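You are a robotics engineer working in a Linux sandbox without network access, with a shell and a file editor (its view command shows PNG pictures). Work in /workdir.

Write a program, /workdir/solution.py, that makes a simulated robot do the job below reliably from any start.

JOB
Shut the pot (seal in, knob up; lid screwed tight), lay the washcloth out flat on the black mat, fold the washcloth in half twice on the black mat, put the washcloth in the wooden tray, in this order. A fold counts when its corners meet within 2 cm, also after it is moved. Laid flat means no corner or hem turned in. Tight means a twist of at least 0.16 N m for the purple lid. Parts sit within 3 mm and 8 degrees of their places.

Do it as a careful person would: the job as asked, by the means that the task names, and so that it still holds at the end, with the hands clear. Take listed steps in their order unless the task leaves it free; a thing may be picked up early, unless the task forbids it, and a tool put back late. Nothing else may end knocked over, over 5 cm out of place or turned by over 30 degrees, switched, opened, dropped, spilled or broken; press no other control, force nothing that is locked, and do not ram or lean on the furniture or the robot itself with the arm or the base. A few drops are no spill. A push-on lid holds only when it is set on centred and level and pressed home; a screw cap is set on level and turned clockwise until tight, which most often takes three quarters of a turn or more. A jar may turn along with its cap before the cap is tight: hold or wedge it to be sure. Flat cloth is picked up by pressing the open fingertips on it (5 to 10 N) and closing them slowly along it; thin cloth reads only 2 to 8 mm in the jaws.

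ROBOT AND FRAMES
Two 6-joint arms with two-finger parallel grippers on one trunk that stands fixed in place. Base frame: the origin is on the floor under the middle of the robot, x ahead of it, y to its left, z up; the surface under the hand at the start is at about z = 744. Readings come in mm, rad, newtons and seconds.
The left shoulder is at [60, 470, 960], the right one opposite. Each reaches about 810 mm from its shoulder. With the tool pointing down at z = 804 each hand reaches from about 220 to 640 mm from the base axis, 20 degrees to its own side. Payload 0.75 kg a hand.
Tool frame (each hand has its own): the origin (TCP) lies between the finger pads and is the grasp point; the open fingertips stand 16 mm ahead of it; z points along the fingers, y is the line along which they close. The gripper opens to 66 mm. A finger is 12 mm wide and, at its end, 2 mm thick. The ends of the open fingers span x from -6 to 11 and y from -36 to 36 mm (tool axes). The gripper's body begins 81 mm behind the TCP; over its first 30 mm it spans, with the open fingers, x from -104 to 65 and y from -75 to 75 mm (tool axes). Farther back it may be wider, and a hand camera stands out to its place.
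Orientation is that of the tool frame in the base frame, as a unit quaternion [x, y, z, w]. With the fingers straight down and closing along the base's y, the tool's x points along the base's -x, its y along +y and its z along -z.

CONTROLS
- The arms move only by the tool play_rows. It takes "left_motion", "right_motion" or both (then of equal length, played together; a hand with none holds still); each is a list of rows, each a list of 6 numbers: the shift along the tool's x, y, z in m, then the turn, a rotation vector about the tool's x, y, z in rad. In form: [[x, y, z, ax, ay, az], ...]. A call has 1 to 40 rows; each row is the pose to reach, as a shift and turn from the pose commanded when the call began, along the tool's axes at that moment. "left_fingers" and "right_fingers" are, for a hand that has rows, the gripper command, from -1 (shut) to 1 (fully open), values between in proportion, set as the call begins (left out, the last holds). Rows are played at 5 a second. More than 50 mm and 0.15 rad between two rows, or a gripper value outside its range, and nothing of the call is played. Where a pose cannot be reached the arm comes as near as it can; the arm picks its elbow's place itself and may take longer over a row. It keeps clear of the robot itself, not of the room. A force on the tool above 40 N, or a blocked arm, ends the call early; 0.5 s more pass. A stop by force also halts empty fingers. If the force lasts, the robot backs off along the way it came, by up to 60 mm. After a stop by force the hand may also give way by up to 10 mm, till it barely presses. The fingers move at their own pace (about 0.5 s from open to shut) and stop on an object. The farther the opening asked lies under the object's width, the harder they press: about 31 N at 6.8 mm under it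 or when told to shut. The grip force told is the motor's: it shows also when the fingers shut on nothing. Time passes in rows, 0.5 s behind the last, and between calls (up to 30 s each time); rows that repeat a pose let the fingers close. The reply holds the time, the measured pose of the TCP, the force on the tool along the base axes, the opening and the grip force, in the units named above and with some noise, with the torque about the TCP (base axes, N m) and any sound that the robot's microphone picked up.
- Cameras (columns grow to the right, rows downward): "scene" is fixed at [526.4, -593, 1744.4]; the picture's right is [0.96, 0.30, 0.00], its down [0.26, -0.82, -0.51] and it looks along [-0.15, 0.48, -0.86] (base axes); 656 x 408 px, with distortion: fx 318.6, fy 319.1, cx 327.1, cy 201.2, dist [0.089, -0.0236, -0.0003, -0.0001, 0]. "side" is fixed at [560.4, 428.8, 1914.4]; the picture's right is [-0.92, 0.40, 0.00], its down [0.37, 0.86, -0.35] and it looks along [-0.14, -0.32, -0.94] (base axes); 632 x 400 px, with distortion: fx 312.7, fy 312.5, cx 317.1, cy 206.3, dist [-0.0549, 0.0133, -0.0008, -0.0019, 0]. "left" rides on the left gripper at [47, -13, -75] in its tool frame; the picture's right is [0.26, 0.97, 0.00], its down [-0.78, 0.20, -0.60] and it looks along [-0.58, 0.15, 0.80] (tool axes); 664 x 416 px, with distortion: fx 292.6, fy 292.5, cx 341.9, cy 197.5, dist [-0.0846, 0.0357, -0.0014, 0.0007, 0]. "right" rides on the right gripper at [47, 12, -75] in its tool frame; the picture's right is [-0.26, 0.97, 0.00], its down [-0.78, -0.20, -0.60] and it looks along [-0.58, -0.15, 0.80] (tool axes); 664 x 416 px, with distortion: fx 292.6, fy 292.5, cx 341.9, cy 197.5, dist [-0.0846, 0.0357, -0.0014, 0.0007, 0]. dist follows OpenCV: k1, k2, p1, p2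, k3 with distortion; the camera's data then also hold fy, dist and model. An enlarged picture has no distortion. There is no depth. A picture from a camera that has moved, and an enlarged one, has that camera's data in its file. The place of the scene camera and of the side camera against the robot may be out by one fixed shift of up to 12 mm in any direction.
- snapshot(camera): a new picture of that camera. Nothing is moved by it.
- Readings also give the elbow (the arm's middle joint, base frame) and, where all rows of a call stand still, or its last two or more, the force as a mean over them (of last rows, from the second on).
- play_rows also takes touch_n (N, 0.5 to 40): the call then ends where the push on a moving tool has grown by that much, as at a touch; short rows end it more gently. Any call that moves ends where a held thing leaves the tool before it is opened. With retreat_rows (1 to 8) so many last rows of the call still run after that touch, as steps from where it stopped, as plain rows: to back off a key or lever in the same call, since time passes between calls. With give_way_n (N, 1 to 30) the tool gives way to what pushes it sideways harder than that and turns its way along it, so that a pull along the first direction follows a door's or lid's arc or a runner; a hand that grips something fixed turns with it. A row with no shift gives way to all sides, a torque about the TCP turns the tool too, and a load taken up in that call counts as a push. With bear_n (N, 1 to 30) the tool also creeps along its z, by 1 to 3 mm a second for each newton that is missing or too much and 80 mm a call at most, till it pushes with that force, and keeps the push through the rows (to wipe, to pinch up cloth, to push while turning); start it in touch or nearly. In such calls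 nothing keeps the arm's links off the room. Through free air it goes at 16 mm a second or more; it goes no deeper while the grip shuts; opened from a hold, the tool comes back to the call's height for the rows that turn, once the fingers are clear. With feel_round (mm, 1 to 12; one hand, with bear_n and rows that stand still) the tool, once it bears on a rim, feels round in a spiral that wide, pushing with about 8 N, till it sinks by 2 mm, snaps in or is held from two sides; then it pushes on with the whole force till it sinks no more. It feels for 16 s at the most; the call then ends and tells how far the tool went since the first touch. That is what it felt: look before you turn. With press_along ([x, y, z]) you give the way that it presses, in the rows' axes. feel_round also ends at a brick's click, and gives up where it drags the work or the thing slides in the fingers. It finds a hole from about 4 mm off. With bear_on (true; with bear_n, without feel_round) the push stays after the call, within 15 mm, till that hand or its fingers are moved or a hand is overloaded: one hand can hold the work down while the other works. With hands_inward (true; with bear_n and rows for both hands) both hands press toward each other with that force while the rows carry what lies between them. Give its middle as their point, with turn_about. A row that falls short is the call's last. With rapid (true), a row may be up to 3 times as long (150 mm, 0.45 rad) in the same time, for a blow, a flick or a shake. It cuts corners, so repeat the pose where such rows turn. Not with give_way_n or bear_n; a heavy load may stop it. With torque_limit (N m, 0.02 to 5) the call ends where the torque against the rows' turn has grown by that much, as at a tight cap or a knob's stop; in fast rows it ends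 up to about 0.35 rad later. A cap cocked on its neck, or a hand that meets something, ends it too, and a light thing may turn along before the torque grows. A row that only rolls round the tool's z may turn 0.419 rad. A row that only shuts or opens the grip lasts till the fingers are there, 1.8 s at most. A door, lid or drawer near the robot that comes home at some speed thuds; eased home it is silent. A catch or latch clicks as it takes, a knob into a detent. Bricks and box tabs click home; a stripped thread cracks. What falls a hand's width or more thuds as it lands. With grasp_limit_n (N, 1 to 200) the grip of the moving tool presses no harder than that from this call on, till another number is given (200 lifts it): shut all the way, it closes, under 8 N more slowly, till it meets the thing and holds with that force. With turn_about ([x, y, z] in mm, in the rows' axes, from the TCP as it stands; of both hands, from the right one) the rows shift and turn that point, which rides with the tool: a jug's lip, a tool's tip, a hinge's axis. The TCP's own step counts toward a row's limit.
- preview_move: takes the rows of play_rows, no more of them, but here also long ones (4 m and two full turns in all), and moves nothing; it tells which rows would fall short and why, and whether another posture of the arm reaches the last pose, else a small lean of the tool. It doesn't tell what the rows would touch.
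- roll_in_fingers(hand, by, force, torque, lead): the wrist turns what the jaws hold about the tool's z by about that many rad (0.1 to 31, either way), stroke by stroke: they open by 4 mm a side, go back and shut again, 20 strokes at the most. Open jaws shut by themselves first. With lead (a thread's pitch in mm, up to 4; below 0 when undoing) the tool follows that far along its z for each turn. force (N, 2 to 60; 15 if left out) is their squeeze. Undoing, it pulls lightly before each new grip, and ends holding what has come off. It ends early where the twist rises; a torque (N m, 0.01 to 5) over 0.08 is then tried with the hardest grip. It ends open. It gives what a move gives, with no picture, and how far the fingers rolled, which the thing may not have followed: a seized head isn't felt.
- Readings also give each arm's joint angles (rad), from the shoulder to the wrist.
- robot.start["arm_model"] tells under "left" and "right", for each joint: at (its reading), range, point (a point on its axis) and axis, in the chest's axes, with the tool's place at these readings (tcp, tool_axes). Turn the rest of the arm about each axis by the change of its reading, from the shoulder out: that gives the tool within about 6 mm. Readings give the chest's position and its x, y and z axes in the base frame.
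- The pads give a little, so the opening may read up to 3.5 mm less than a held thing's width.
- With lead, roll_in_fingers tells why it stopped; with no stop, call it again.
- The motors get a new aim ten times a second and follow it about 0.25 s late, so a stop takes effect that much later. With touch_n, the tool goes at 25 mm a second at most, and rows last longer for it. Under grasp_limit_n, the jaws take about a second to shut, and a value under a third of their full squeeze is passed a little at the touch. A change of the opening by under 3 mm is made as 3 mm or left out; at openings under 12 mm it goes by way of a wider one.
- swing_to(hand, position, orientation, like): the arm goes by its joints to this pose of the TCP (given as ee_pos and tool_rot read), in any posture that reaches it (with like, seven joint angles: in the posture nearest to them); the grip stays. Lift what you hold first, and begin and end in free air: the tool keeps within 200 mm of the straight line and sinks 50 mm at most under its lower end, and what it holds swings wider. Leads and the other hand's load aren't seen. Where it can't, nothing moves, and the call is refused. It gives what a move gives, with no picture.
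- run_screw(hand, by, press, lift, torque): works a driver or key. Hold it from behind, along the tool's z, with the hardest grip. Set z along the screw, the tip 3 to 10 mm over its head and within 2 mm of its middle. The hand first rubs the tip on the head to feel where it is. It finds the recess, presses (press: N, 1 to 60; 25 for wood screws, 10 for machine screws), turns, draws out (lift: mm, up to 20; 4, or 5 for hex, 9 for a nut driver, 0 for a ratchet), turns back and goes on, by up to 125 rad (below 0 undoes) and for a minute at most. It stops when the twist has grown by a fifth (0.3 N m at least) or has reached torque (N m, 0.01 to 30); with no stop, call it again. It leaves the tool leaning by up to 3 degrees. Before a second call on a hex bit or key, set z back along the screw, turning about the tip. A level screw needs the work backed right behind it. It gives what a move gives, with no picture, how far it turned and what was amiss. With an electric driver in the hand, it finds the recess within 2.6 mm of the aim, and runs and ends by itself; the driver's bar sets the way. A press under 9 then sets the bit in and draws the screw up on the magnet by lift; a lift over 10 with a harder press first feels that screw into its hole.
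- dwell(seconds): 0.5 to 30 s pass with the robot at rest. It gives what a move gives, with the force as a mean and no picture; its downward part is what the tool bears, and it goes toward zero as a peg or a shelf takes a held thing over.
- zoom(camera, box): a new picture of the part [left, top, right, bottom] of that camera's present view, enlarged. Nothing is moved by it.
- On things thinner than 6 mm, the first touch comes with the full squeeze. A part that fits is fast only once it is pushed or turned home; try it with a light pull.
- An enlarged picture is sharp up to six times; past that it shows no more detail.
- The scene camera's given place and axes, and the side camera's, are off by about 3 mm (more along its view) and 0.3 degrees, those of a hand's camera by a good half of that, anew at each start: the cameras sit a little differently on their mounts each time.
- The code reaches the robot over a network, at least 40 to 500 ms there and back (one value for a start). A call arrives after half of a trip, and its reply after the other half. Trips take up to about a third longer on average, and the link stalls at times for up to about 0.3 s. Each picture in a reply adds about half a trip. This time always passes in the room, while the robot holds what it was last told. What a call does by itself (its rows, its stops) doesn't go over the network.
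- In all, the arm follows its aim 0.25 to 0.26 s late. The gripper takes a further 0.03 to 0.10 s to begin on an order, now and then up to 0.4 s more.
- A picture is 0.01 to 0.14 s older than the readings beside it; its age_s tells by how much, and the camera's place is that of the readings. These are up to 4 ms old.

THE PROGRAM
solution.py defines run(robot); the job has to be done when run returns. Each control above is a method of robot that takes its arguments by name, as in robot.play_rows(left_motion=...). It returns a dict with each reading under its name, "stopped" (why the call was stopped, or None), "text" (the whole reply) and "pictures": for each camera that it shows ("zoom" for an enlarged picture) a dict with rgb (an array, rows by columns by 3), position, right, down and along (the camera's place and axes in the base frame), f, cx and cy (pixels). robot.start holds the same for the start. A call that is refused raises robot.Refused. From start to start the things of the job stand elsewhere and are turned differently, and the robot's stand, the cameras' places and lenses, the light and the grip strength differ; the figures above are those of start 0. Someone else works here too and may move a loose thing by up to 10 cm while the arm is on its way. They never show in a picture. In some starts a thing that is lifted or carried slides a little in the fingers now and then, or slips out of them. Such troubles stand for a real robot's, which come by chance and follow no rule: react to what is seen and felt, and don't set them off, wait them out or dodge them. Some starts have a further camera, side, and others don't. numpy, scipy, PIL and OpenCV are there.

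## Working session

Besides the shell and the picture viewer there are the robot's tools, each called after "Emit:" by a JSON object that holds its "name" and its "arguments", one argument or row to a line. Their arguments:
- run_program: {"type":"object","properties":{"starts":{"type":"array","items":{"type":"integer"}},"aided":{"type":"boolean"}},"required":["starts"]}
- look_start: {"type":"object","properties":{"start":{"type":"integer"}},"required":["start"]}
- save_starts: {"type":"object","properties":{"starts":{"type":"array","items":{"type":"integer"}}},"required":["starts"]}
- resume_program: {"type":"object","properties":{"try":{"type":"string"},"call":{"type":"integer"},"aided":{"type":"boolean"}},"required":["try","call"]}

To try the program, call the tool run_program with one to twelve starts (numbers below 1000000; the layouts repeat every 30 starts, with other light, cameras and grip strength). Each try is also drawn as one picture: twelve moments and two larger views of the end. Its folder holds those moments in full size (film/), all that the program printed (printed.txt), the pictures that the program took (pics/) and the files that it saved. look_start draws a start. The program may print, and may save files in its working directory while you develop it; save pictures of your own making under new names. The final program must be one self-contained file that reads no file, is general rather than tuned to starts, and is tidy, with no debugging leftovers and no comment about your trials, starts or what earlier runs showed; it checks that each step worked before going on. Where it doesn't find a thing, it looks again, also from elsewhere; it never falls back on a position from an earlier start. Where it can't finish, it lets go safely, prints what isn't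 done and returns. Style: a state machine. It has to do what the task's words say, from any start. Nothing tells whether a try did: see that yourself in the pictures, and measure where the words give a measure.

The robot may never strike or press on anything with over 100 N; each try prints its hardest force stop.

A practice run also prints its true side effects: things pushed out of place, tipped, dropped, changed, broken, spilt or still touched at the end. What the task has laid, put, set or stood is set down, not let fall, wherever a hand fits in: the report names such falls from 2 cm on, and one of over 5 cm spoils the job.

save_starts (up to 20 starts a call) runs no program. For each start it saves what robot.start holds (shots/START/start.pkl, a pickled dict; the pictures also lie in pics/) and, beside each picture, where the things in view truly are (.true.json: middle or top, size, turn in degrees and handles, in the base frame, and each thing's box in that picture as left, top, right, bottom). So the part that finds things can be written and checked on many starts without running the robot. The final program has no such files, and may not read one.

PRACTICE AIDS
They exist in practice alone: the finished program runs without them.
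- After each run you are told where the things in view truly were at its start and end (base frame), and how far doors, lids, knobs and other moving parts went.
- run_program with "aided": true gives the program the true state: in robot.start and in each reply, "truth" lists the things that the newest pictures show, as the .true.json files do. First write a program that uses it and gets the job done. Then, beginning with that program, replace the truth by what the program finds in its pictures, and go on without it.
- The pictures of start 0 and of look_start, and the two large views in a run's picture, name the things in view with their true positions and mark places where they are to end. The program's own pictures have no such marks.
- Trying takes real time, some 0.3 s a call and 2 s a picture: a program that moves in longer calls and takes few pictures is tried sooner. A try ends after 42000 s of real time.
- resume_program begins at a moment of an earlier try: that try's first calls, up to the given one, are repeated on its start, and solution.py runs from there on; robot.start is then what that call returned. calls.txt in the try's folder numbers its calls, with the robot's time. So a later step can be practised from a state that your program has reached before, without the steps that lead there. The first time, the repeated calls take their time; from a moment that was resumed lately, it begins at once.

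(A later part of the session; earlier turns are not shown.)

```bash
cd /workdir; cat src/70_hand.py src/60_clothview.py
```

```text
def stance(nip, z, yaw, lean=(0.0, 0.0)):
    """Where a hand's nip is, over the mat; which way its camera looks; which way, and how far, its fingers point out."""
    return np.r_[nip[:2], z, yaw, lean]


def stance_pose(at, nip):
    axes = tool_axes(at[3], length(at[4:]), bearing(at[4:]))
    return Pose(at[:3] + MAT_Z * UP - axes @ nip, axes)


class Pinch:
    """A planned pinch. A scoop has one fingertip on the cloth and the other beside its edge, which it slips under."""

    def __init__(self, landing, opening, inward, draw=(0.0, 0.0), press=6.0):
        self.stance, self.opening, self.inward = landing, opening, inward
        self.draw, self.press = at_height(draw, 0.0), press
        self.nip = lowest_nip(abs(landing[4:] @ heading(landing[3])))

    @property
    def pose(self):
        return stance_pose(self.stance, self.nip)


class Hand:
    """An arm that pinches and carries cloth, led by stances."""

    # The inner fingertip lands this far inside the hem: any deeper, and the hem is pinched double and stays creased.
    SCOOP_DEPTH, SCOOP_MARGIN, SCOOP_DRAW = 19.0, 6.5, 7.0
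    TIP_DEPTH = 24.5
    # Between fingertips any closer together, the cloth is too stiff to buckle.
    RIDGE_OPENING = 44.0

    def __init__(self, arm):
        self.arm = arm
        self.stance = None
        self.pinch = None
        self.nip = lowest_nip(0.0)

    @property
    def place(self):
        pose = self.arm.pose
        return pose.p + pose.R @ self.nip

    @property
    def holds(self):
        return self.pinch is not None and self.arm.opening > 0.3

    def pose(self, at):
        """The stance's pose, leaning out or back and at last drawn in as reach demands."""
        outward = heading(self.arm.azimuth(at))
        for drawn in np.arange(0, 200, 8):
            for lean in sorted(np.arange(-0.6, 1.55 - at[4:] @ outward, 0.03), key=abs):
                pose = stance_pose(at + np.r_[-drawn * outward, 0, 0, lean * outward], self.nip)
                if self.arm.reaches(pose, self.arm.STRETCH - 5):
                    return pose
        raise Trouble(f"the {self.arm.name} hand cannot carry the cloth there")

    def level_stance(self, place, z, yaws, freedom, least_tilt=0.0, roll=np.zeros(2)):
        """The stance with both fingertips level at place but for roll, near one of these yaws; None if out of reach."""
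        choices = []
        for yaw in yaws:
            yaw = self.arm.azimuth(place) + wrap(yaw - self.arm.azimuth(place))
            for change in np.arange(-freedom, freedom + 0.01, 0.1):
                for tilt in np.arange(least_tilt, 0.9, 0.05):
                    side = across(heading(yaw + change))
                    choice = stance(place, z, yaw + change, tilt * heading(yaw + change) + (roll @ side) * side)
                    if self.arm.reaches(stance_pose(choice, lowest_nip(tilt)), self.arm.STRETCH + 15):
                        cost = tilt ** 2 + 2 * change ** 2 + 0.02 * abs(yaw - self.arm.azimuth(place))
                        choices.append((cost, len(choices), choice))
                        break
        return min(choices)[2] if choices else None

    def plan_scoop(self, spot, floor, ways=(-1, 1), depth=SCOOP_DEPTH):
        """Shuts across this spot of the cloth's outline, with the outer fingertip rolled down to the floor."""
        opening, inward = depth + self.SCOOP_MARGIN, spot.inward
        middle = spot.place + (depth - opening / 2) * inward
        yaws = [bearing(inward) + way * np.pi / 2 for way in ways]
        landing = self.level_stance(middle, floor + 1.25, yaws, 0.4, roll=1.5 / opening * inward)
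        if landing is None:
            return None
        inner = across(heading(landing[3]))
        inner *= np.sign(inner @ inward)
        return Pinch(landing, opening, inward, self.SCOOP_DRAW * inner)

    def plan_ridge(self, spot, depth, z, way, least_tilt=0.0):
        """Shuts along the rim, so that the cloth rises in a ridge. way is 1 with the camera looking inwards, else -1."""
        landing = self.level_stance(spot.place + depth * spot.inward, z, [bearing(way * spot.inward)], 0.1, least_tilt)
        return None if landing is None else Pinch(landing, self.RIDGE_OPENING, spot.inward)

    def plan_clamp(self, spot, z):
        """Shuts across a thick, rounded fold from just over the cloth, and so takes all of its layers."""
        landing = self.level_stance(spot.place + 4 * spot.inward, z, [bearing(spot.inward) - np.pi / 2], 0.1)
        return None if landing is None else Pinch(landing, self.RIDGE_OPENING, spot.inward, press=0.0)


class Hem:
    """A hem that both hands hold by its scooped corners.

    Its axis is the bearing from the right hand to the left. A hand's flip tells how far the cloth has swung
    over under it: SAME_FACE as it was scooped, HANGING, or TURNED_OVER."""

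    SAME_FACE, HANGING, TURNED_OVER = -1.0, 0.0, 1.0

    def __init__(self, corners, ways):
        """ways: for each hand, which way this hem ran from its corner when that was scooped."""
        self.width = CLOTH_SIDE
        self.sides, self.yaws, self.twists = {}, {}, {}
        for hand, way in ways.items():
            corner, pinch = corners[hand], hand.pinch
            side = self.sides[hand] = np.sign(across(way) @ corner.inward)
            self.width -= max((pinch.stance[:2] - corner.place) @ way, 8.0)
            self.yaws[hand] = pinch.stance[3] - bearing(pinch.inward) + side * np.pi / 2
            self.twists[hand] = side * np.clip(np.arcsin(np.clip(way @ pinch.inward, -1, 1)), 0.0, 1.1)

    def stances(self, middle, z, axis, flips=HANGING):
        found = {}
        for hand, twist in self.twists.items():
            hanging = wrap(self.yaws[hand] + axis + (hand.arm.side + 1) * np.pi / 2)
            flip = flips[hand] if isinstance(flips, dict) else flips
            found[hand] = stance(middle + hand.arm.side * self.width / 2 * heading(axis), z, hanging + flip * twist)
        return found

    def trailing(self):
        """The flips with which the cloth lies to the right of the axis."""
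        return {hand: self.SAME_FACE if side == hand.arm.side else self.TURNED_OVER
                for hand, side in self.sides.items()}


class Hands:
    """What both hands do with cloth."""

    GRIP, LOOSE = 30.0, 26.0

    def __init__(self, rig):
        self.rig = rig
        self.left, self.right = self.both = Hand(rig.left), Hand(rig.right)

    def hover(self, pinches):
        """Brings each open hand over the place of its pinch, a little back so that its camera sees that."""
        if None in pinches.values():
            raise Trouble("the cloth is out of reach")
        paths = {}
        for hand, pinch in pinches.items():
            goal = pinch.pose
            above = within_reach(hand.arm, goal.shifted(at_height(-20 * heading(pinch.stance[3]), 10.0) - 62 * goal.R[:, 2]))
            paths[hand.arm] = [halfway(hand.arm, hand.arm.pose, above), above]
        if self.rig.move(paths, openings={arm: FULL_OPENING for arm in paths}, rest=2):
            raise Trouble("the hand did not get to the cloth")

    def land(self, pinches):
        """Presses the open fingertips down for each hand's pinch, all at once."""
        if None in pinches.values():
            raise Trouble("the cloth is out of reach")
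        approach, landing = {}, {}
        for hand, pinch in pinches.items():
            arm, goal = hand.arm, pinch.pose
            pressed = arm.pushing(goal, -pinch.press * UP)
            approach[arm] = [goal.shifted(10 * UP - 22 * goal.R[:, 2]), arm.pushing(goal, 12 * UP), arm.pushing(goal, 5 * UP)]
            landing[arm] = [arm.pushing(goal, 2 * UP), goal, pressed, pressed.shifted(pinch.draw)]
        if (self.rig.move(approach, openings={hand.arm: pinch.opening for hand, pinch in pinches.items()}, rest=1)
                or self.rig.move(landing, speed=30, rest=1, touching=True)):
            raise Trouble("the hand did not get to the cloth")

    def pinch(self, pinches):
        """Lands the fingertips and shuts them."""
        self.land(pinches)
        for hand, pinch in pinches.items():
            hand.pinch, hand.nip = pinch, pinch.nip
            log("  landed", hand.arm.name, pinch.stance[:3], "off", hand.place - pinch.stance[:3] - MAT_Z * UP, "yaw", np.degrees(pinch.stance[3]), "lean", np.degrees(pinch.stance[4:]), "roll", np.degrees(hand.arm.pose.R[:2, 2] @ pinch.inward), hand.arm.force)  # DEV
        self.rig.shut([hand.arm for hand in pinches], self.GRIP)
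        for hand, pinch in pinches.items():
            hand.stance = np.r_[hand.place - MAT_Z * UP, pinch.stance[3:]]
            log("  shut", hand.arm.name, hand.arm.opening, "moved", hand.stance[:3] - pinch.stance[:3], "roll", np.degrees(hand.arm.pose.R[:2, 2] @ pinch.inward), hand.arm.force)  # DEV
        peek(self.rig, [hand.arm for hand in pinches])  # DEV

    def carry(self, stops, speed=150.0, rest=1):
        """Leads the hands, in step, through the stops; each stop gives their stances."""
        hands = list(stops[0])
        goals = {hand.arm: [] for hand in hands}
        for stop in stops:
            changes = np.array([stop[hand] - hand.stance for hand in hands])
            steps = int(max(np.abs(changes[:, :3]).max() / 60, np.abs(changes[:, 3:]).max() / 0.4)) + 1
            for hand in hands:
                goals[hand.arm] += [hand.pose(s) for s in np.linspace(hand.stance, stop[hand], steps + 1)[1:]]
                hand.stance = stop[hand]
        stopped = self.rig.move(goals, speed=speed, rest=rest)
        for hand in hands: log("  carried", hand.arm.name, hand.arm.opening, hand.place - MAT_Z * UP, "off", hand.place - hand.stance[:3] - MAT_Z * UP, "yaw", np.degrees(hand.stance[3]), "tilt", np.degrees(tilt_of(hand.arm.pose.R)))  # DEV
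        if stopped or not all(hand.holds for hand in hands):
            raise Trouble("the cloth slipped or the hand was stopped")

    def raised(self, hands, by):
        return {hand: hand.stance + [0, 0, by, 0, 0, 0] for hand in hands}

    def release(self, hands, opening=32.0):
        """Opens the fingers and lifts them off the cloth."""
        arms = [hand.arm for hand in hands]
        self.rig.still(arms, 2, {arm: opening for arm in arms})
        for hand in hands:
            hand.pinch = None
        self.rig.move({arm: within_reach(arm, arm.pose.shifted(60 * UP)) for arm in arms}, speed=80)

    def lay_corners(self, outward):
        """Lets the scooped corners go and brushes each over, across the fingers and outwards."""
        self.rig.still([hand.arm for hand in self.both], 2, {hand.arm: self.LOOSE for hand in self.both})
        paths = {}
        for hand in self.both:
            hand.pinch = None
            way = across(heading(hand.stance[3]))
            way *= np.sign(way @ outward)
            low = 5 + abs(hand.arm.pose.R[2, 1]) * self.LOOSE / 2
            paths[hand.arm] = [hand.pose(np.r_[hand.stance[:2] + distance * way, height, hand.stance[3:]])
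                               for distance, height in ((4, low), (20, low), (24, low + 60))]
        self.rig.move(paths, speed=70)

    def push(self, hand, pinch, distance):
        """Lands the open fingertips as for this pinch and slides the top layer inwards with them."""
        arm, way = hand.arm, at_height(pinch.inward, 0.0)
        self.land({hand: pinch})
        start, aim = arm.pose.tip, distance
        for _ in range(3):
            goal = pinch.pose.shifted(aim * way)
            if self.rig.move({arm: arm.pushing(goal, 1.8 * way - 3 * UP)}, speed=30, rest=2, touching=True):
                raise Trouble("the hand was stopped on the cloth")
            short = distance - (arm.pose.tip - start) @ way
            log("  slid", arm.pose.tip - start, arm.force)  # DEV
            if short < 4:
                break
            aim += short
        here = Pose(arm.pose.p, goal.R)
        self.rig.move({arm: [here.shifted(5 * UP), here.shifted(30 * UP)]}, speed=60)

    def set_down(self, mat):
        """Lowers whatever is still held, and lets go."""
        hands = [hand for hand in self.both if hand.pinch is not None]
        lower = {hand: stance(mat.place(np.clip(mat.local(hand.place), -MAT_HALF, MAT_HALF)), 25, hand.stance[3])
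                 for hand in hands if hand.holds and hand.place[2] > MAT_Z + 45}
        if lower:
            self.rig.move({hand.arm: hand.pose(at) for hand, at in lower.items()}, speed=120)
        if hands:
            self.release(hands)


CLOTH_SIDE = 296.0
CLOTH_Z = MAT_Z + 1.5
FIRST_STRIPE, STRIPE_PITCH = 30.0, 60.0


def yellowness(colour):
    return -0.5 * colour[..., 0] + 2 * colour[..., 1]


def cloth_masks(colour, step):
    """Where a plan shows cloth, and where it shows the cloth's white stripes."""
    yellow = cv2.morphologyEx((yellowness(colour) > 0.62).astype(np.uint8), cv2.MORPH_OPEN, disc(2 / step))
    white = (colour[..., 2] > -0.05) & (colour[..., 0] < -0.2) & ~is_wood(colour)
    white &= cv2.dilate(yellow, disc(10 / step)) > 0
    cloth = cv2.morphologyEx(yellow | white, cv2.MORPH_CLOSE, disc(7 / step))
    return cv2.morphologyEx(cloth, cv2.MORPH_OPEN, disc(2 / step)) > 0, (cloth > 0) & (yellow == 0)


def fit_line(points):
    """A point on the line, its direction from the first point to the last, and the largest miss."""
    middle = points.mean(axis=0)
    direction = np.linalg.svd(points - middle)[2][0]
    direction = direction * np.sign(direction @ (points[-1] - points[0]) + 1e-9)
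    return middle, direction, np.abs((points - middle) @ across(direction)).max()


def crossing(a, along_a, b, along_b):
    return a + along_a * ((b - a) @ across(along_b)) / (along_a @ across(along_b) + 1e-9)


class Spot:
    """A place on a straight stretch of the cloth's rim, and the way into the cloth from there."""

    def __init__(self, place, inward):
        self.place, self.inward = place, inward

    @staticmethod
    def between(first, second):
        """The middle of the side that runs anticlockwise from one corner to the other."""
        return Spot((first.place + second.place) / 2, across(unit(second.place - first.place)))

    def seen_in(self, view):
        """This spot, shifted in or out to where the rim lies in another view; None if that is not there."""
        offsets = view.outline[view.clear] - self.place
        depths = (offsets @ self.inward)[np.abs(offsets @ across(self.inward)) < 45]
        depths = depths[np.abs(depths) < 22]
        return Spot(self.place + np.median(depths) * self.inward, self.inward) if len(depths) > 8 else None


class Edge(Spot):
    """A place on the cloth's outline."""

    def __init__(self, view, index):
        super().__init__(view.along(index, 0), across(unit(view.along(index, 16) - view.along(index, -16))))

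    def seen_in(self, view):
        """The same edge in another view; None if it is not there."""
        distances = np.linalg.norm(view.outline - self.place, axis=1)
        edges = (Edge(view, index) for index in np.argsort(distances) if view.clear[index] and distances[index] < 22)
        return next((edge for edge in edges if edge.inward @ self.inward > 0.7), None)


class Corner:
    """A sharp bend of the cloth's outline.

    Its score tells how much it is like a flat corner of the hem, striped which leg the stripes run along,
    and gap how much of its tip is missing."""

    def __init__(self, view, index, span=np.arange(6, 35, 2)):
        lines = [fit_line(view.along(index, way * span)) for way in (1, -1)]
        self.view, self.index = view, index
        self.legs = np.array([line[1] for line in lines])
        self.angle = np.arccos(np.clip(self.legs[0] @ self.legs[1], -1, 1))
        self.inward = unit(self.legs.sum(axis=0))
        self.place = crossing(*lines[0][:2], *lines[1][:2])
        self.gap = float(np.linalg.norm(view.outline - self.place, axis=1).min())
        if self.gap > 25:
            self.place, self.gap = view.outline[index], 25.0
        self.hems = [view.straight_run(index, way) for way in (1, -1)]
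        square = abs(self.angle - np.pi / 2) < 0.35 and max(line[2] for line in lines) < 4
        patterns = [self.pattern(view, *legs) for legs in (self.legs, self.legs[::-1])]
        self.score = max(patterns) if square else 0.0
        self.striped = int(np.argmax(patterns))

    def seen_in(self, view):
        """The nearest corner like this one in another view, a true one if there is any; None if the cloth is gone."""
        for corners in (view.true_corners, view.corners):
            near = [c for c in corners if length(c.place - self.place) < 32 and c.inward @ self.inward > 0.6]
            if near:
                return min(near, key=lambda corner: length(corner.place - self.place))
        return self if np.linalg.norm(view.outline - self.place, axis=1).min() < 12 else None

    @property
    def tip(self):
        """The spot to scoop it by, across its very end."""
        return Spot(self.place + (self.gap - 6) * (6 < self.gap < 25) * self.inward, self.inward)

    def leg_along(self, way):
        return int(np.argmax(self.legs @ way))

    def beside(self, leg, distance=22.0):
        """The spot on one of its hems, this far from the tip."""
        normal = across(self.legs[leg])
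        return Spot(self.place + distance * self.legs[leg], normal * np.sign(normal @ self.inward))

    def pattern(self, view, along, other):
        """The share of a stripe along one hem that is white, less the share of white beside it."""
        def white(offsets):
            places = self.place + np.arange(6, 43, 4)[:, None, None] * along + np.array(offsets)[:, None] * other
            return view.at(view.stripes, places).mean()

        return max(white(stripe + np.array([-2, 0, 2])) - 2 * white(stripe + np.array([-21, -17, -13, 13, 17]))
                   for stripe in FIRST_STRIPE + np.array([-3, 0, 3]))


class SheetCorner(Corner):
    """The corner that lies farthest in a direction, from the hems' course beside it."""

    def __init__(self, view, direction):
        super().__init__(view, int(np.argmax(view.outline @ direction)), np.arange(16, 71, 2))

    def seen_in(self, view):
        """This corner, shifted to where its hems lie in another view; None if they are not there."""
        offsets, normals, misses = view.outline[view.clear] - self.place, across(self.legs), []
        for leg, normal in zip(self.legs, normals):
            beside = (offsets @ normal)[(np.abs(offsets @ leg - 32) < 16) & (np.abs(offsets @ normal) < 14)]
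            if len(beside) < 5:
                return None
            misses.append(np.median(beside))
        shifted = copy(self)
        shifted.place = self.place + np.linalg.lstsq(normals, misses, rcond=0.3)[0]
        return shifted


class ClothView:
    """The cloth as pictures show it from above: what all of them have as cloth at height z."""

    def __init__(self, plan, pictures, z=CLOTH_Z):
        self.plan = plan
        quiet, _DEV['nodump'] = _DEV.get('nodump'), True  # DEV
        self.parts = [ClothView(plan, [picture], z) for picture in pictures] if len(pictures) > 1 else []
        _DEV['nodump'] = quiet  # DEV
        seen = np.array([plan.draw(picture, z, picture.hidden) < 0.5 for picture in pictures])
        masks, stripes = np.swapaxes([cloth_masks(plan.draw(picture, z), plan.step) for picture in pictures], 0, 1)
        self.stripes = ((stripes & seen).sum(axis=0) / np.maximum(seen.sum(axis=0), 1)).astype(np.float32)
        self.unseen = cv2.dilate((~seen.any(axis=0)).astype(np.float32), disc(4 / plan.step))
        mask = (masks & seen).any(axis=0) & (masks | ~seen).all(axis=0)
        contours = cv2.findContours(mask.astype(np.uint8), cv2.RETR_EXTERNAL, cv2.CHAIN_APPROX_NONE)[0]
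        contour = max(contours, key=cv2.contourArea, default=None)
        self.area = 0.0 if contour is None else cv2.contourArea(contour) * plan.step ** 2
        self.found = self.area > 1200
        self.corners = []
        if self.found:
            self.mask = cv2.drawContours(np.zeros(plan.shape, np.uint8), [contour], -1, 1, -1) > 0
            self.middle = plan.xy[self.mask].mean(axis=0)
            self.trace(plan.place(contour[:, 0]))
            self.corners = [Corner(self, index) for index in self.bends()]
        if not quiet: dump_view(self, pictures, seen, z)  # DEV

    def trace(self, points):
        """The outline, a point every 2 mm, anticlockwise."""
        if (across(points - self.middle) * (np.roll(points, -1, axis=0) - points)).sum() < 0:
            points = points[::-1]
        points = np.mean([np.roll(points, k, axis=0) for k in range(-1, 2)], axis=0)
        run = np.r_[0, np.cumsum(np.linalg.norm(np.diff(points, axis=0, append=points[:1]), axis=1))]
        marks = np.arange(0, run[-1], 2.0)
        self.outline = np.column_stack([np.interp(marks, run[:-1], c, period=run[-1]) for c in points.T])
        self.clear = self.at(self.unseen, self.outline[None])[0] < 0.5

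    def at(self, image, places):
        cells = self.plan.cell(places).astype(np.float32)
        return cv2.remap(image, cells[..., 0], cells[..., 1], cv2.INTER_LINEAR, borderMode=cv2.BORDER_REPLICATE)

    def along(self, index, distance):
        return self.outline[(index + np.round(np.asarray(distance) / 2).astype(int)) % len(self.outline)]

    def bends(self):
        """Where the outline is in clear view and turns outwards most sharply."""
        ahead = unit(np.roll(self.outline, -10, axis=0) - self.outline)
        behind = unit(self.outline - np.roll(self.outline, 10, axis=0))
        bend = np.arctan2((across(behind) * ahead).sum(axis=1), (behind * ahead).sum(axis=1))
        near = range(-10, 11)
        sharpest = bend >= np.max([np.roll(bend, k) for k in near], axis=0)
        return np.flatnonzero(sharpest & (bend > 0.8) & np.all([np.roll(self.clear, k) for k in near], axis=0))

    def straight_run(self, index, way):
        """How far the outline runs on from a corner without a kink."""
        for distance in range(24, int(CLOTH_SIDE), 6):
            first, last = (self.along(index, way * np.array([start, start + 16])) for start in (8, distance))
            if (unit(first[1] - first[0]) @ unit(last[1] - last[0]) < 0.9
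                    or not self.clear[(index + way * (distance + 16) // 2) % len(self.clear)]):
                break
        return distance + 6

    @property
    def true_corners(self):
        """The corners of the hem that show in this view or in one of its pictures, the clearest first."""
        found = []
        for corner in sorted(chain(self.corners, *(part.corners for part in self.parts)), key=lambda c: -c.score):
            if corner.score > 0.45 and all(length(corner.place - other.place) > 20 for other in found):
                found.append(corner)
        return found


class Sheet:
    """The outline taken as a four-sided sheet: its corners anticlockwise from the far left, its sides and its fill."""

    def __init__(self, view):
        angle = wrap(np.radians(cv2.minAreaRect(view.outline.astype(np.float32))[2]), np.pi / 2)
        self.corners = [SheetCorner(view, heading(angle + (2 * k + 1) * np.pi / 4)) for k in range(4)]
        self.far_left, self.near_left, self.near_right, self.far_right = self.corners
        self.places = np.array([corner.place for corner in self.corners])
        self.middle, self.turn = self.places.mean(axis=0), angle
        self.sides = np.linalg.norm(self.places - np.roll(self.places, -1, axis=0), axis=1)
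        self.fill = view.area / max(cv2.contourArea(self.places.astype(np.float32)), 1.0)
        self.gaps = np.array([corner.gap for corner in self.corners])
        self.shown = view.clear.mean()
        log("sheet", self.middle, "sides", self.sides, "fill %.3f" % self.fill, "gaps", self.gaps, "shown", self.shown, "turn", np.degrees(angle), "scores", [round(float(c.score), 1) for c in self.corners])  # DEV

    def measures(self, depth, width, under, over, gap):
        """Whether it is a full rectangle of this depth and width, give or take."""
        misses = self.sides - [depth, width, depth, width]
        return bool(misses.min() > -under and misses.max() < over and abs(self.fill - 1) < 0.05
                    and self.gaps.max() < gap and self.shown > 0.85)


def hanging_length(picture, tip):
    """How far the cloth hangs down from tip; 0 if it does not."""
    step = 2.0
    sideways = at_height(across(unit((tip - picture.pose.p)[:2])), 0.0)
    drops, offsets = np.arange(0, tip[2] - MAT_Z, step), np.arange(-200, 201, step)
    pixels = picture.project(tip - drops[:, None, None] * UP + offsets[:, None] * sideways)
    cloth = cloth_masks(picture.sample(pixels), step)[0]
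    labels = cv2.connectedComponents(cloth.astype(np.uint8))[1]
    below = labels[(drops > 20) & (drops < 120)][:, np.abs(offsets) < 50]
    dump('hang', picture.sample(pixels, picture.rgb.astype(np.float32)) * (0.6 + 0.4 * cloth[..., None]))  # DEV
    if (below > 0).mean() < 0.15:
        return 0.0
    return float(drops[(labels == np.bincount(below[below > 0]).argmax()).any(axis=1)].max())
```

```bash
cd /workdir; cat src/30_arm.py src/dev.py; cat mk; cat tools/summ.py; cat lg
```

```text
class Arm:
    """One arm: its geometry, its calibration and the play that friction gives its joints."""

    PLAY = np.array([1.2, 10.5, 6.5, 0.8, 3.2, 2.4]) / 1000
    STIFFNESS = np.array([72, 265, 227, 47, 78, 12]) * 1000.0
    # Joint offsets, sag, shoulder shift, link lengths, and the camera mount's turn and shift.
    SPREAD = np.r_[0.02, 0.015, 0.015, 0.06, 0.06, 0.08, [0.008] * 3, 10, 10, 5, 2.5, 2.5, [0.005] * 3, [1.5] * 3]
    STRETCH = 575.0
    BODY = np.array([[x, y, z] for x, y in ((-104, -35), (-104, 35), (65, -40), (65, 40), (0, -75), (0, 75))
                     for z in (-81, -140)], float)

    def __init__(self, name, start):
        model = start["arm_model"][name]
        points = np.array(model["point"], float)
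        self.name = name
        self.side = 1.0 if name == LEFT else -1.0
        self.shoulder = np.array(start["chest position"]) + points[1]
        self.upper, self.fore = length(points[3] - points[1]), length(points[5] - points[3])
        self.hand = length(model["tcp"] - points[5])
        self.calibration = np.zeros(len(self.SPREAD))
        self.lag = np.zeros(6)
        self.strain = np.zeros(6)
        self.fingers = None
        self.walls = np.full(2, np.inf)
        self.read(start)
        self.mount = self.reading.inverse() @ Picture(start["pictures"][name]).pose

    def read(self, reply):
        rotation = Rotation.from_quat(reply[self.name + "_tool_rot"]).as_matrix()
        self.reading = Pose(reply[self.name + "_ee_pos"], rotation)
        self.opening = reply[self.name + "_opening"]
        self.force = np.array(reply.get(self.name + "_mean force", reply[self.name + "_force"]))
        self.moment = np.array(reply[self.name + "_moment"])

    @property
    def pose(self):
        return self.true_pose(self.reading)

    def wrist(self, pose):
        return pose.p - self.hand * pose.R[:, 2]

    def joints(self, pose):
        """The six joint axes, and a point on each, with the tool at this pose."""
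        wrist = self.wrist(pose)
        span = wrist - self.shoulder
        pitch = unit([-span[1], span[0], 0.0])
        distance = min(length(span), self.upper + self.fore - 1)
        bend = np.arccos((self.upper ** 2 + distance ** 2 - self.fore ** 2) / (2 * self.upper * distance))
        elbow = self.shoulder + self.upper * turn(-bend * pitch) @ unit(span)
        forearm = unit(wrist - elbow)
        axes = np.array([UP, pitch, pitch, forearm, unit(np.cross(forearm, pose.R[:, 2])), pose.R[:, 2]])
        return axes, np.array([self.shoulder, self.shoulder, elbow, wrist, wrist, wrist])

    def jacobian(self, pose):
        axes, points = self.joints(pose)
        return np.hstack([axes, np.cross(axes, pose.p - points)]).T

    def true_pose(self, reading, calibration=None, joints=None):
        x = self.calibration if calibration is None else calibration
        axes, points = joints or self.joints(reading)
        load = (points[3] + reading.p) / 2
        levers = (np.cross(load - points, -UP) * axes).sum(axis=1) / 400
        angles = x[:6] + np.array([0, x[6], x[7], x[8], x[8], 0]) * levers
        p, R = reading.p, reading.R
        for axis, point, angle in zip(axes[::-1], points[::-1], angles[::-1]):
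            joint = turn(axis * angle)
            p, R = point + joint @ (p - point), joint @ R
        return Pose(p + x[9:12] + x[12] * unit(points[2] - points[1]) + x[13] * axes[3], R)

    def reading_for(self, pose, rounds=3):
        reading = pose
        for _ in range(rounds):
            reading = reading @ self.true_pose(reading).inverse() @ pose
        return reading

    def true_mount(self, calibration=None):
        x = self.calibration if calibration is None else calibration
        return self.mount.twisted(x[14:20])

    def place_picture(self, picture):
        """Gives a picture from this hand its calibrated pose."""
        if not hasattr(picture, "reading"):
            picture.reading = picture.pose @ self.mount.inverse()
        picture.tool = self.true_pose(picture.reading)
        picture.pose = picture.tool @ self.true_mount()

    def calibrate(self, pictures, mat, reaches):
        """Fits the calibration to the mat's edges; returns how many edge points agree."""
        joints = [self.joints(picture.reading) for picture in pictures]
        for reach in reaches:
            matches = [mat.match_edge(picture, reach) for picture in pictures]

            def misses(x):
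                mount = self.true_mount(x)
                return np.concatenate([match.misses(self.true_pose(match.picture.reading, x, j) @ mount)
                                       for match, j in zip(matches, joints)])

            self.calibration = robust_fit(misses, self.SPREAD, self.calibration, max(1.5, reach / 8), rounds=3)
            for picture in pictures:
                self.place_picture(picture)
        errors = np.abs(misses(self.calibration))
        log("calibrate", self.name, len(errors), (errors < 1.5).sum(), np.median(errors).round(2), np.degrees(self.calibration[:9]), self.calibration[9:14], np.degrees(self.calibration[14:17]), self.calibration[17:])  # DEV
        return int((errors < 1.5).sum())

    def reaches(self, pose, stretch=STRETCH):
        body = pose.p + self.BODY @ pose.R.T
        if (length(self.wrist(pose) - self.shoulder) > stretch + 40
                or (body[:, :2] > self.walls - 8).any() or body[:, 2].min() < MAT_Z + 15):
            return False
        reading = self.reading_for(pose, 1)
        axes, points = self.joints(reading)
        span = points[3] - self.shoulder
        roll = np.arccos(np.clip(axes[4] @ reading.R[:, 1], -1, 1))
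        bend = np.arccos(axes[3] @ axes[5])
        return (length(span) < stretch and length(span[:2]) > 120
                and points[2, 2] - self.shoulder[2] > 0.185 * self.upper
                and 0.3 < bend < 2.05 and roll < 2.8 and axes[4] @ axes[1] > 0.3)

    def balls(self):
        """Centres and radii of balls that fill the arm as it stands."""
        pose = self.pose
        points = self.joints(pose)[1]
        chain = [(points[1], 70), (points[2], 65), (points[3], 60), (pose.p - 120 * pose.R[:, 2], 105),
                 (pose.p - 45 * pose.R[:, 2], 55), (pose.tip, 8 + self.opening / 2)]
        return [(a + (b - a) * t, r + (s - r) * t)
                for (a, r), (b, s) in zip(chain, chain[1:]) for t in np.linspace(0, 1, 8)]

    def azimuth(self, point):
        return bearing(np.asarray(point)[:2] - self.shoulder[:2])

    def roll(self, pose):
        """The hand's yaw, were it not leaning, from the arm's own heading."""
        upright = turn(tilt_of(pose.R) * unit(np.cross(pose.R[:, 2], -UP))) @ pose.R
        return wrap(bearing(-upright[:, 0]) - self.azimuth(pose.p))

    def pushing(self, pose, force):
        """The pose to aim at for the soft joints to push with this force at the fingertips of pose."""
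        jacobian = self.jacobian(pose)
        torques = jacobian.T @ np.r_[np.cross(pose.tip - pose.p, force), force]
        return pose.twisted(jacobian @ (torques / self.STIFFNESS))

    @property
    def aim(self):
        """Where the hand would be if it touched nothing."""
        return self.true_pose(self.reading.twisted(self.strain))

    @property
    def command(self):
        """What the motors were last told, as a reading."""
        free = self.reading.twisted(self.strain)
        return free.twisted(self.jacobian(free) @ self.lag)

    def rows(self, poses):
        """Rows that lead through these poses, with each joint's play taken up, and the play that is left."""
        previous, command = self.reading.twisted(self.strain), self.command
        lag, rows = self.lag, [np.zeros(6)]
        for pose in poses:
            reading = self.reading_for(pose)
            jacobian = self.jacobian(reading)
            change = np.linalg.lstsq(jacobian, previous.twist_to(reading), rcond=None)[0]
            lag = np.clip(lag + change * self.PLAY / 0.0006, -self.PLAY, self.PLAY)
            row = command.inverse() @ reading.twisted(jacobian @ lag)
            spin = rotation_vector(row.R)
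            spin += 2 * np.pi * unit(spin) * np.round((rows[-1][3:] - spin) @ unit(spin) / (2 * np.pi))
            step = np.r_[row.p / 1000, spin] - rows[-1]
            rows.append(rows[-1] + step / max(1, length(step[:3]) / 0.049, length(step[3:]) / 0.147))
            previous = reading
        return np.round(rows[1:], 5).tolist(), lag


class Rig:
    """The robot: calibrated moves and pictures."""

    def __init__(self, robot):
        self.robot = robot
        self.left, self.right = Arm(LEFT, robot.start), Arm(RIGHT, robot.start)
        self.arms = (self.left, self.right)
        self.first = {name: Picture(data) for name, data in robot.start["pictures"].items()}
        self.fixed = {name: picture.pose for name, picture in self.first.items() if name not in (LEFT, RIGHT)}
        self.reply = robot.start

    def other(self, arm):
        return self.right if arm is self.left else self.left

    def call(self, control, **arguments):
        try:
            self.reply = getattr(self.robot, control)(**arguments)
        except self.robot.Refused as refusal:
            raise Trouble(f"{control} was refused: {refusal}") from refusal
        note_reply(control, arguments, self.reply)  # DEV
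        if LEFT + "_ee_pos" in self.reply:
            for arm in self.arms:
                arm.read(self.reply)
        return self.reply

    def play(self, paths, openings=None, touching=False, **options):
        """Plays a pose a row for each arm in paths; returns why it stopped early, if it did."""
        count = max(len(path) for path in paths.values())
        for first in range(0, count, 40):
            arguments, lags, ends = dict(options), {}, {}
            for arm, path in paths.items():
                poses = (path + path[-1:] * (count - len(path)))[first:first + 40]
                arguments[arm.name + "_motion"], lags[arm] = arm.rows(poses)
                ends[arm] = arm.reading_for(poses[-1])
                if openings and arm in openings:
                    arguments[arm.name + "_fingers"] = float(np.clip(2 * openings[arm] / FULL_OPENING - 1, -1, 1))
            reply = self.call("play_rows", **arguments)
            stopped = reply["stopped"] or next((key for key in reply if "out of reach" in key), None)
            for arm in paths:
                note_lag(arm, lags[arm], ends[arm], paths[arm], touching or stopped)  # DEV
                if not stopped:
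                    arm.lag, arm.strain = lags[arm], touching * arm.reading.twist_to(ends[arm])
                elif "row's line" in stopped:
                    arm.lag = lags[arm]
                else:
                    arm.lag, arm.strain = np.zeros(6), np.zeros(6)
            if stopped:
                return stopped
        return None

    def move(self, goals, speed=170.0, rest=0, **options):
        """Leads each arm in straight legs through its goal or list of goals, all in step."""
        legs = {arm: [arm.aim] + (goal if isinstance(goal, list) else [goal]) for arm, goal in goals.items()}
        count = max(len(stops) for stops in legs.values())
        paths = {arm: [] for arm in goals}
        for k in range(1, count):
            starts = {arm: stops[min(k - 1, len(stops) - 1)] for arm, stops in legs.items()}
            twists = {arm: starts[arm].twist_to(stops[min(k, len(stops) - 1)]) for arm, stops in legs.items()}
            rows = max(max(length(t[3:]) / (speed / 5), length(t[:3]) / 0.12) for t in twists.values())
            rows = max(1, int(np.ceil(rows)))
            for arm in goals:
                paths[arm] += [starts[arm].twisted(twists[arm] * i / rows) for i in range(1, rows + 1)]
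        return self.play({arm: path + path[-1:] * rest for arm, path in paths.items()}, **options)

    def settle(self, arm, pose, tolerance=1.2, **options):
        """Moves the hand to pose and corrects what it falls short by."""
        for _ in range(3):
            stopped = self.move({arm: pose}, rest=2, **options)
            log("   settle", arm.pose.twist_to(pose)[3:], np.degrees(arm.pose.twist_to(pose)[:3]))  # DEV
            if stopped or length(arm.pose.p - pose.p) < tolerance:
                break
        return stopped

    def press(self, arm, pose, force):
        """Presses down on what the hand meets at pose, till about that force is read."""
        asked = 0.4 * force
        for _ in range(6):
            stopped = self.move({arm: arm.pushing(pose, -asked * UP)}, speed=40, rest=2, touching=True)
            log("   press", asked, arm.force, pose.twist_to(arm.pose)[3:])  # DEV
            if stopped or force - arm.force[2] < 2.0:
                break
            asked += 0.55 * (force - arm.force[2])
        return stopped

    def ease(self, arms):
        """Takes the push off without moving the hands."""
        motions = {}
        for arm in arms:
            row = arm.command.inverse() @ arm.reading
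            whole = np.r_[row.p / 1000, rotation_vector(row.R)]
            motions[arm.name + "_motion"] = [(whole * share).tolist() for share in (0.25, 0.5, 0.75, 1.0)]
            arm.lag, arm.strain = np.zeros(6), np.zeros(6)
        self.call("play_rows", **motions)

    def shut(self, arms, force=200, rows=3):
        """Shuts the fingers where they stand."""
        aims = {arm: arm.reading.twisted(arm.strain) for arm in arms}
        self.still(arms, rows, {arm: 0 for arm in arms}, grasp_limit_n=force)
        for arm in arms:
            arm.strain = arm.reading.twist_to(aims[arm])

    def still(self, arms, rows=1, openings=None, **options):
        """Rows that stand still, to work the fingers or to bear on something."""
        for arm in arms:
            options[arm.name + "_motion"] = [[0.0] * 6] * rows
            if openings and arm in openings:
                options[arm.name + "_fingers"] = float(np.clip(2 * openings[arm] / FULL_OPENING - 1, -1, 1))
        return self.call("play_rows", **options)["stopped"]

    def look(self, camera, box=None):
        """A picture, enlarged if a box is given, with its calibrated pose."""
        if box is None:
            data = self.call("snapshot", camera=camera)["pictures"][camera]
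        else:
            data = self.call("zoom", camera=camera, box=[int(round(v)) for v in box])["pictures"]["zoom"]
        picture = Picture(data, self.first[camera].table_colour)
        if camera in self.fixed:
            picture.pose = self.fixed[camera]
        else:
            getattr(self, camera).place_picture(picture)
        self.mark_hidden(camera, picture)
        note_picture(camera, picture)  # DEV
        return picture

    def mark_hidden(self, camera, picture):
        """Marks the pixels in which the robot itself shows."""
        picture.hidden = np.zeros(picture.rgb.shape[:2], np.float32)
        for arm in self.arms:
            if arm.name != camera:
                for centre, radius in arm.balls():
                    depth = (centre - picture.pose.p) @ picture.pose.R[:, 2]
                    if depth > radius:
                        pixel = picture.project(centre).astype(int).tolist()
                        cv2.circle(picture.hidden, pixel, int(picture.focal[0] * radius / depth), 1.0, -1)
            elif arm.fingers is not None:
                pixels = np.indices(picture.size).T
                whole = self.first[camera].project(picture.pose.p + picture.rays(pixels), picture.pose)
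                picture.hidden = np.fmax(picture.hidden, picture.sample(whole, arm.fingers))

    def look_at(self, camera, points):
        """The part of a camera's view that holds these points, enlarged."""
        first = self.first[camera]
        if camera in self.fixed:
            pose = self.fixed[camera]
        else:
            pose = getattr(self, camera).pose @ getattr(self, camera).true_mount()
        pixels = np.clip(first.project(points, pose), 0, first.size)
        low, high = pixels.min(axis=0), pixels.max(axis=0)
        if (high - low).min() < 12:
            return self.look(camera)
        return self.look(camera, np.r_[low, high])


import pickle, time, io, traceback  # DEV
np.set_printoptions(precision=1, suppress=True, linewidth=220)  # DEV
_DEV = dict(calls=0, t=0.0, truth={}, f=None, quiet=False, t0=time.time())  # DEV
TRUTH = _DEV['truth']  # DEV
def log(*a):  # DEV
    if _DEV['quiet']: print(*a); return  # DEV
    if _DEV['f'] is None: _DEV['f'] = open('log.txt', 'w')  # DEV
    a = [round(float(x), 2) if isinstance(x, (float, np.floating)) else x for x in a]  # DEV
    print('[%d %.0fs]' % (_DEV['calls'], _DEV['t']), *a, file=_DEV['f'], flush=True)  # DEV
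def note_reply(control, args, r):  # DEV
    _DEV['reply'] = r; _DEV['calls'] += 1; _DEV['t'] = r.get('time', _DEV['t'])  # DEV
    for t in r.get('truth') or []: TRUTH[t['name']] = t  # DEV
    if r.get('stopped'): log('   stopped:', r['stopped'])  # DEV
    extra = {k: v for k, v in r.items() if not (k in ('stopped', 'text', 'time', 'truth', 'pictures', 'taken', 'arm_model', 'stops so far') or k.startswith(('left_', 'right_', 'chest')) or 'joints allow' in k or 'of its own' in k)}  # DEV
    if extra: log('   told:', extra)  # DEV
def note_picture(camera, p):  # DEV
    d = {k: v for k, v in vars(p).items() if k not in ('rgb', 'colour', 'hidden')}  # DEV
    d = {k: (v.p, v.R) if isinstance(v, Pose) else v for k, v in d.items()}  # DEV
    p.number = _DEV['calls']  # DEV
    _DEV.setdefault('pics', {})[_DEV['calls']] = dict(d, camera=camera, truth=dict(TRUTH), rgb=cv2.imencode('.png', p.rgb)[1] if _DEV.get('keep') else None, hidden=cv2.imencode('.png', (p.hidden > .5).astype(np.uint8))[1] if _DEV.get('keep') else None)  # DEV
def keep(name, value):  # DEV
    pickle.dump(value, open(name + '.pkl', 'wb'))  # DEV
def dump(name, rgb):  # DEV
    if not _DEV['quiet']: cv2.imwrite('d%03d_%s.jpg' % (_DEV['calls'], name), np.nan_to_num(rgb).astype(np.uint8)[..., ::-1])  # DEV
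def finish_dev():  # DEV
    keep('pics', _DEV.get('pics', {})); keep('lags', _DEV.get('lags', [])); log('real seconds', time.time() - _DEV['t0'])  # DEV
def checkpoint(name, thing):  # DEV
    import copyreg  # DEV
    class P(pickle.Pickler):  # DEV
        def persistent_id(self, o):  # DEV
            if o is _DEV.get('robot'): return 'robot'  # DEV
            if isinstance(o, type) and globals().get(o.__name__) is o and o.__module__ == Pose.__module__: return o.__name__  # DEV
    P(open('ck_%s.pkl' % name, 'wb')).dump((thing, _DEV['calls'], dict(TRUTH))); log('checkpoint', name)  # DEV
def restore(path):  # DEV
    class U(pickle.Unpickler):  # DEV
        def persistent_load(self, i): return _DEV.get('robot') if i == 'robot' else globals()[i]  # DEV
    thing, _DEV['calls'], t = U(open(path, 'rb')).load(); TRUTH.update(t)  # DEV
    return thing  # DEV
def dump_view(v, pictures, seen, z):  # DEV
    plan = v.plan; ims = [np.nan_to_num(plan.draw(p, z, p.rgb.astype(np.float32))) * (0.4 + 0.6 * s[..., None]) for p, s in zip(pictures, seen)]  # DEV
    ims = [np.ascontiguousarray(i.astype(np.uint8)) for i in ims]  # DEV
    if v.found:  # DEV
        for im in ims:  # DEV
            cv2.polylines(im, [plan.cell(v.outline).round().astype(np.int32)], True, (255, 0, 0), 1)  # DEV
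            for c in v.corners + v.true_corners:  # DEV
                q = plan.cell(c.place).astype(int).tolist(); cv2.circle(im, q, 4, (0, 255, 0) if c.score > .45 else (255, 0, 255), 1)  # DEV
                cv2.putText(im, '%.1f' % c.score, (q[0] + 5, q[1]), 0, .35, (255, 255, 255))  # DEV
        x = plan.cell(v.outline); a = np.maximum(x.min(0).astype(int) - 30, 0); b = x.max(0).astype(int) + 30  # DEV
        ims = [i[a[1]:b[1], a[0]:b[0]] for i in ims]  # DEV
        log('view area %.2f' % (v.area / 90000), [(c.place.round().astype(int).tolist(), int(np.degrees(c.angle)), round(float(c.score), 1), c.hems) for c in v.true_corners])  # DEV
    v.image = np.hstack(ims); dump('view', v.image)  # DEV
def dump_round(part, picture, foot):  # DEV
    im = picture.rgb.copy()  # DEV
    for r, h in part.circles:  # DEV
        for q in picture.project(foot + r * part.RING + h * UP)[::2]: cv2.circle(im, tuple(q.round().astype(int).tolist()), 1, (0, 255, 0), -1)  # DEV
    _DEV['round'] = im; dump(part.name.replace(' ', '_'), im)  # DEV
def note_lag(arm, lag, end, path, bad):  # DEV
    e = np.linalg.lstsq(arm.jacobian(arm.reading), arm.reading.twist_to(end), rcond=None)[0]  # DEV
    _DEV.setdefault('lags', []).append(dict(n=_DEV['calls'], arm=arm.name, old=arm.lag, new=lag, e=e, rows=len(path), rest=sum(p is path[-1] for p in path) - 1, bad=bool(bad) or bool(arm.strain.any()), p=arm.reading.p, q=_DEV['reply'].get(arm.name + '_joint angles')))  # DEV
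PARAMS = {}  # DEV
class Halt(Exception): pass  # DEV
def true_corners(rig): return np.array(TRUTH['washcloth']['own_corners']) + rig.off  # DEV
def note_mat(rig, mat): rig.off = np.r_[mat.centre - TRUTH['black mat']['top'][:2], 0] if 'black mat' in TRUTH else np.zeros(3); log('mat', mat.centre, np.degrees(mat.yaw), 'off', rig.off)  # DEV
def corner_error(rig, p):  # DEV
    if 'washcloth' not in TRUTH: return None  # DEV
    d = p - true_corners(rig)[:, :2]; return d[np.argmin(np.linalg.norm(d, axis=1))]  # DEV
def hang_truth(rig, tip):  # DEV
    if 'washcloth' in TRUTH: c = true_corners(rig); return 'true', round(tip[2] - c[:, 2].min()), 'held at', np.sort(np.linalg.norm(c - tip, axis=1)).round()  # DEV
def log_cloth(rig, look=False):  # DEV
    if 'washcloth' not in TRUTH: return  # DEV
    if look: show_hands(rig, 'end', 90)  # DEV
    c = true_corners(rig); t = TRUTH['washcloth']; d = np.linalg.norm(c[:, None] - c, axis=2)  # DEV
    line = ('cloth', (c - [0, 0, MAT_Z]).round(0).astype(int).tolist(), 'open', t['lies_open'], 'top', t['top_z'] - MAT_Z, 'pairs %.0f all %.0f' % (min(max(d[0, 1], d[2, 3]), max(d[0, 3], d[1, 2])), d.max()))  # DEV
    if line != _DEV.get('line'): log(*line)  # DEV
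    _DEV['line'] = line  # DEV
def show_hands(rig, name, half):  # DEV
    if not PARAMS.get('peek'): return  # DEV
    box = np.array([a.pose.tip + [x * half, y * half * .5, z] for a in rig.arms for x in (-1, 1) for y in (-1, 1) for z in (MAT_Z - a.pose.tip[2], 0)])  # DEV
    dump(name, rig.look_at('scene', box).rgb)  # DEV
def peek(rig, arms):  # DEV
    if not PARAMS.get('peek'): return  # DEV
    ims = []  # DEV
    for a in arms:  # DEV
        box = np.array([a.pose.tip + a.pose.R @ [x * 20, y * 32, 0] for x in (-1, 1) for y in (-1, 1)]); ims.append(cv2.resize(rig.look_at(a.name, box).rgb, (332, 208)))  # DEV
    dump('peek', np.hstack(ims)); log_cloth(rig)  # DEV
def rel(rig, what):  # DEV
    if 'washcloth' not in TRUTH or not PARAMS.get('peek'): return  # DEV
    rig.look('scene', [300, 180, 360, 220]); c = true_corners(rig) - [0, 0, MAT_Z]  # DEV
    if not hasattr(rig, 'order') or what == 'flat':  # DEV
        if what != 'flat': return  # DEV
        m = c.mean(0); rig.order = [int(np.argmax((c - m)[:, :2] @ d)) for d in ([1, -1], [-1, -1], [-1, 1], [1, 1])]  # DEV
    c = c[rig.order]; r = lambda v: str(v.round().astype(int).tolist()).replace(' ', ''); d = np.linalg.norm(c[:, None] - c, axis=2)  # DEV
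    if what == 'flat' or d[0, 1] < 80: log('REL', what, *(rig.order if what == 'flat' else ()), 'BR', r(c[0]), 'TR-BR', r(c[1] - c[0]), 'BL', r(c[3]), 'TL-BL', r(c[2] - c[3]), *(('BL-BR', r(c[3] - c[0]), 'ALL %.1f' % d.max(), 'xy %.1f' % np.linalg.norm(c[:, None, :2] - c[:, :2], axis=2).max()) if d.max() < 100 else ()))  # DEV
def shots(rig, name, places, half=45):  # DEV
    if not PARAMS.get('peek'): return  # DEV
    boxes = [np.array([[p[0] + a * half, p[1] + b * half, z] for a in (-1, 1) for b in (-1, 1) for z in (744, 770)]) for p in places]  # DEV
    dump(name, np.hstack([cv2.resize(rig.look_at('scene', box).rgb[:, 120:540], (250, 247)) for box in boxes]))  # DEV
def enter_state(job, state):  # DEV
    log('STATE', state, job.entered[state] + 1)  # DEV
    if state in ('look_into_pot', 'press_seal', 'set_lid_on', 'turn_lid') or (state == 'find_cloth' and not job.entered[state]):  # DEV
        for n in ('body butter pot', 'white seal', 'purple lid'):  # DEV
            if n in TRUTH: t = TRUTH[n]; log('  T', n[-4:], t.get('centre'), 'yaw', t.get('yaw'), 'tilt', t.get('tilt'), t.get('foot_top_z'))  # DEV
    if state in PARAMS.get('halt_at', ()) and _DEV.get('begun') or _DEV['t'] - _DEV['t_first'] > PARAMS.get('halt_time', 1e9): raise Halt(state)  # DEV
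    _DEV['begun'] = True  # DEV
    if PARAMS.get('checkpoints') and state not in ('survey', 'look_into_pot', 'press_seal'):  # DEV
        r = job.rig.call('dwell', seconds=0.5); name = '%03d_%s' % (_DEV['calls'], state); checkpoint(name, (job, state))  # DEV
        open('ck.idx', 'a').write(repr((name, r['time'], list(r['left_ee_pos']) + list(r['right_ee_pos']))) + '\n')  # DEV
def note_trouble(job, state, trouble):  # DEV
    log('TROUBLE', state, trouble)  # DEV
    if PARAMS.get('peek'): dump('trouble', job.rig.look('scene').rgb); log_cloth(job.rig)  # DEV
    if state in PARAMS.get('halt_trouble', ()): raise Halt(state)  # DEV
def skip_pot(job):  # DEV
    job.cloth = ClothWork(job.rig, job.pot.mat, np.array(TRUTH['body butter pot']['centre']) + job.rig.off); return 'find_cloth'  # DEV
def variant():  # DEV
    import glob, os  # DEV
    Q = eval(open('/workdir/queue.txt').read())  # DEV
    n = len(set(os.path.basename(d)[:3] for d in glob.glob('/workdir/runs/*') if os.path.basename(d)[:3] >= Q[0] and os.path.exists(d + '/log.txt') and os.path.realpath(d) != os.path.realpath('.')))  # DEV
    log('VAR', n, Q[1 + n]); return Q[1 + n]  # DEV
def dev_run(robot):  # DEV
    import glob, os  # DEV
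    _DEV['robot'] = robot; _DEV['keep'] = PARAMS.get('keep', True); s = robot.start; _DEV['t_first'] = s.get('time', 0)  # DEV
    try:  # DEV
        if s.get('time', 0) < 1:  # DEV
            note_reply('start', {}, s); _DEV['calls'] = 0; job, state = Job(robot), 'survey'  # DEV
        else:  # DEV
            here = np.r_[s['left_ee_pos'], s['right_ee_pos']]  # DEV
            found = [(abs(t - s['time']) + np.abs(here - p).max(), os.path.dirname(f) + '/ck_%s.pkl' % n) for f in glob.glob('/workdir/runs/*/ck.idx') for n, t, p in map(eval, open(f))]  # DEV
            job, state = restore(min(found)[1]); _DEV['t'] = s['time']; log('resumed', min(found))  # DEV
        if PARAMS.get('queue'): PARAMS.update(variant())  # DEV
        for k, v in PARAMS.items():  # DEV
            if k in globals().get('F', ()): F[k] = v  # DEV
            if '.' in k: setattr(globals()[k.split('.')[0]], k.split('.')[1], v)  # DEV
        if 'experiment' in globals(): return experiment(job)  # DEV
        job.run(PARAMS.get('state', state)); log('END steps', job.steps_done)  # DEV
    except Halt as h: log('HALT', h)  # DEV
    except Exception: log(traceback.format_exc()); print('EXC')  # DEV
    finally: finish_dev()  # DEV
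#!/bin/bash
# dev build: mk 'key=value, ...' [extra files]
cd /workdir; P="$1"; shift
(cat src/10_geometry.py src/dev.py src/[2-9]*.py "$@"; echo "PARAMS.update(dict($P))  # DEV") > solution.py; python3 -m py_compile solution.py
# one line per attempt
import sys,glob,re
for d in sorted(sum((glob.glob('/workdir/runs/%s*'%a) for a in sys.argv[1:]),[])):
    out=[];cl='';state='';sh=[]
    for l in open(d+'/log.txt'):
        m=re.match(r'\[(\d+) (\d+)s\] (.*)',l)
        if not m:
            if 'Error' in l: out.append('EXC '+l.strip())
            continue
        n,t,x=m.groups()
        if x.startswith('cloth'): cl=x
        if x.startswith('STATE'):
            state=x.split()[1]
            if not re.search('judge|find_cl|survey|look_into',x): out.append(('\n   ' if 'fold_once' in x else '')+state.replace('fold_once','F1').replace('fold_twice','F2').replace('trail','t').replace('stretch','s')+'@'+n)
        if x.startswith('HANG'): out.append(x.split()[1][0].upper()+x.split()[2][:-2])
        if x.startswith('TROUBLE'): out.append('!'+' '.join(x.split()[2:])[:26].replace(' ','_')+'@'+n)
        k=re.match(r' *shut (\w)\w+ ([\d.]+)',x)
        if k and float(k.group(2))<=.3: out.append('EMPTY@'+n)
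        elif k and state in('fold_once','fold_twice','stow'): out.append(k.group(1)+k.group(2))
        if 'out of reach' in x and 'told' in x: out.append('OOR@'+n)
        if 'stopped:' in x: out.append('STOP@'+n+'('+x.split('stopped:')[1].split(':')[-1][:25]+')')
        if 'END MOVED' in x: out.append('mv'+x.split()[-1][:4])
        if x.startswith('sheet') and state in('lay','fold_once','fold_twice','stow'):
            k=re.search(r'open ([\d.]+) top ([\d.]+) pairs (\d+) all (\d+)',cl); g=max(map(float,re.search(r'gaps \[(.*?)\]',x).group(1).split()))
            if k: out.append('[%s g%.0f]'%({'lay':'o'+k.group(1),'fold_once':'p'+k.group(3)}.get(state,'A'+k.group(4)),g))
            else: out.append('[g%.0f]'%g)
        if x.startswith(('END steps','HALT')): out.append(x+' '+t+'s')
    print(d.split('/')[-1],' '.join(out))
#!/bin/bash
# lg RUNDIR... : short log ; X=extra pattern to drop, G=pattern to keep
cd /workdir; for r in "$@"; do for d in runs/$r*/; do echo "== $d"; grep -v "view area\|variant\|checkp\|calibrate\|told: {'stopped\|  T \|${X:-zzzz}" $d/log.txt -h | grep "${G:-.}" | cut -c1-${W:-190} | awk '{k=$0; sub(/^\[[^]]*\] /,"",k); if(k!=p)print; p=k}'; done; done
```

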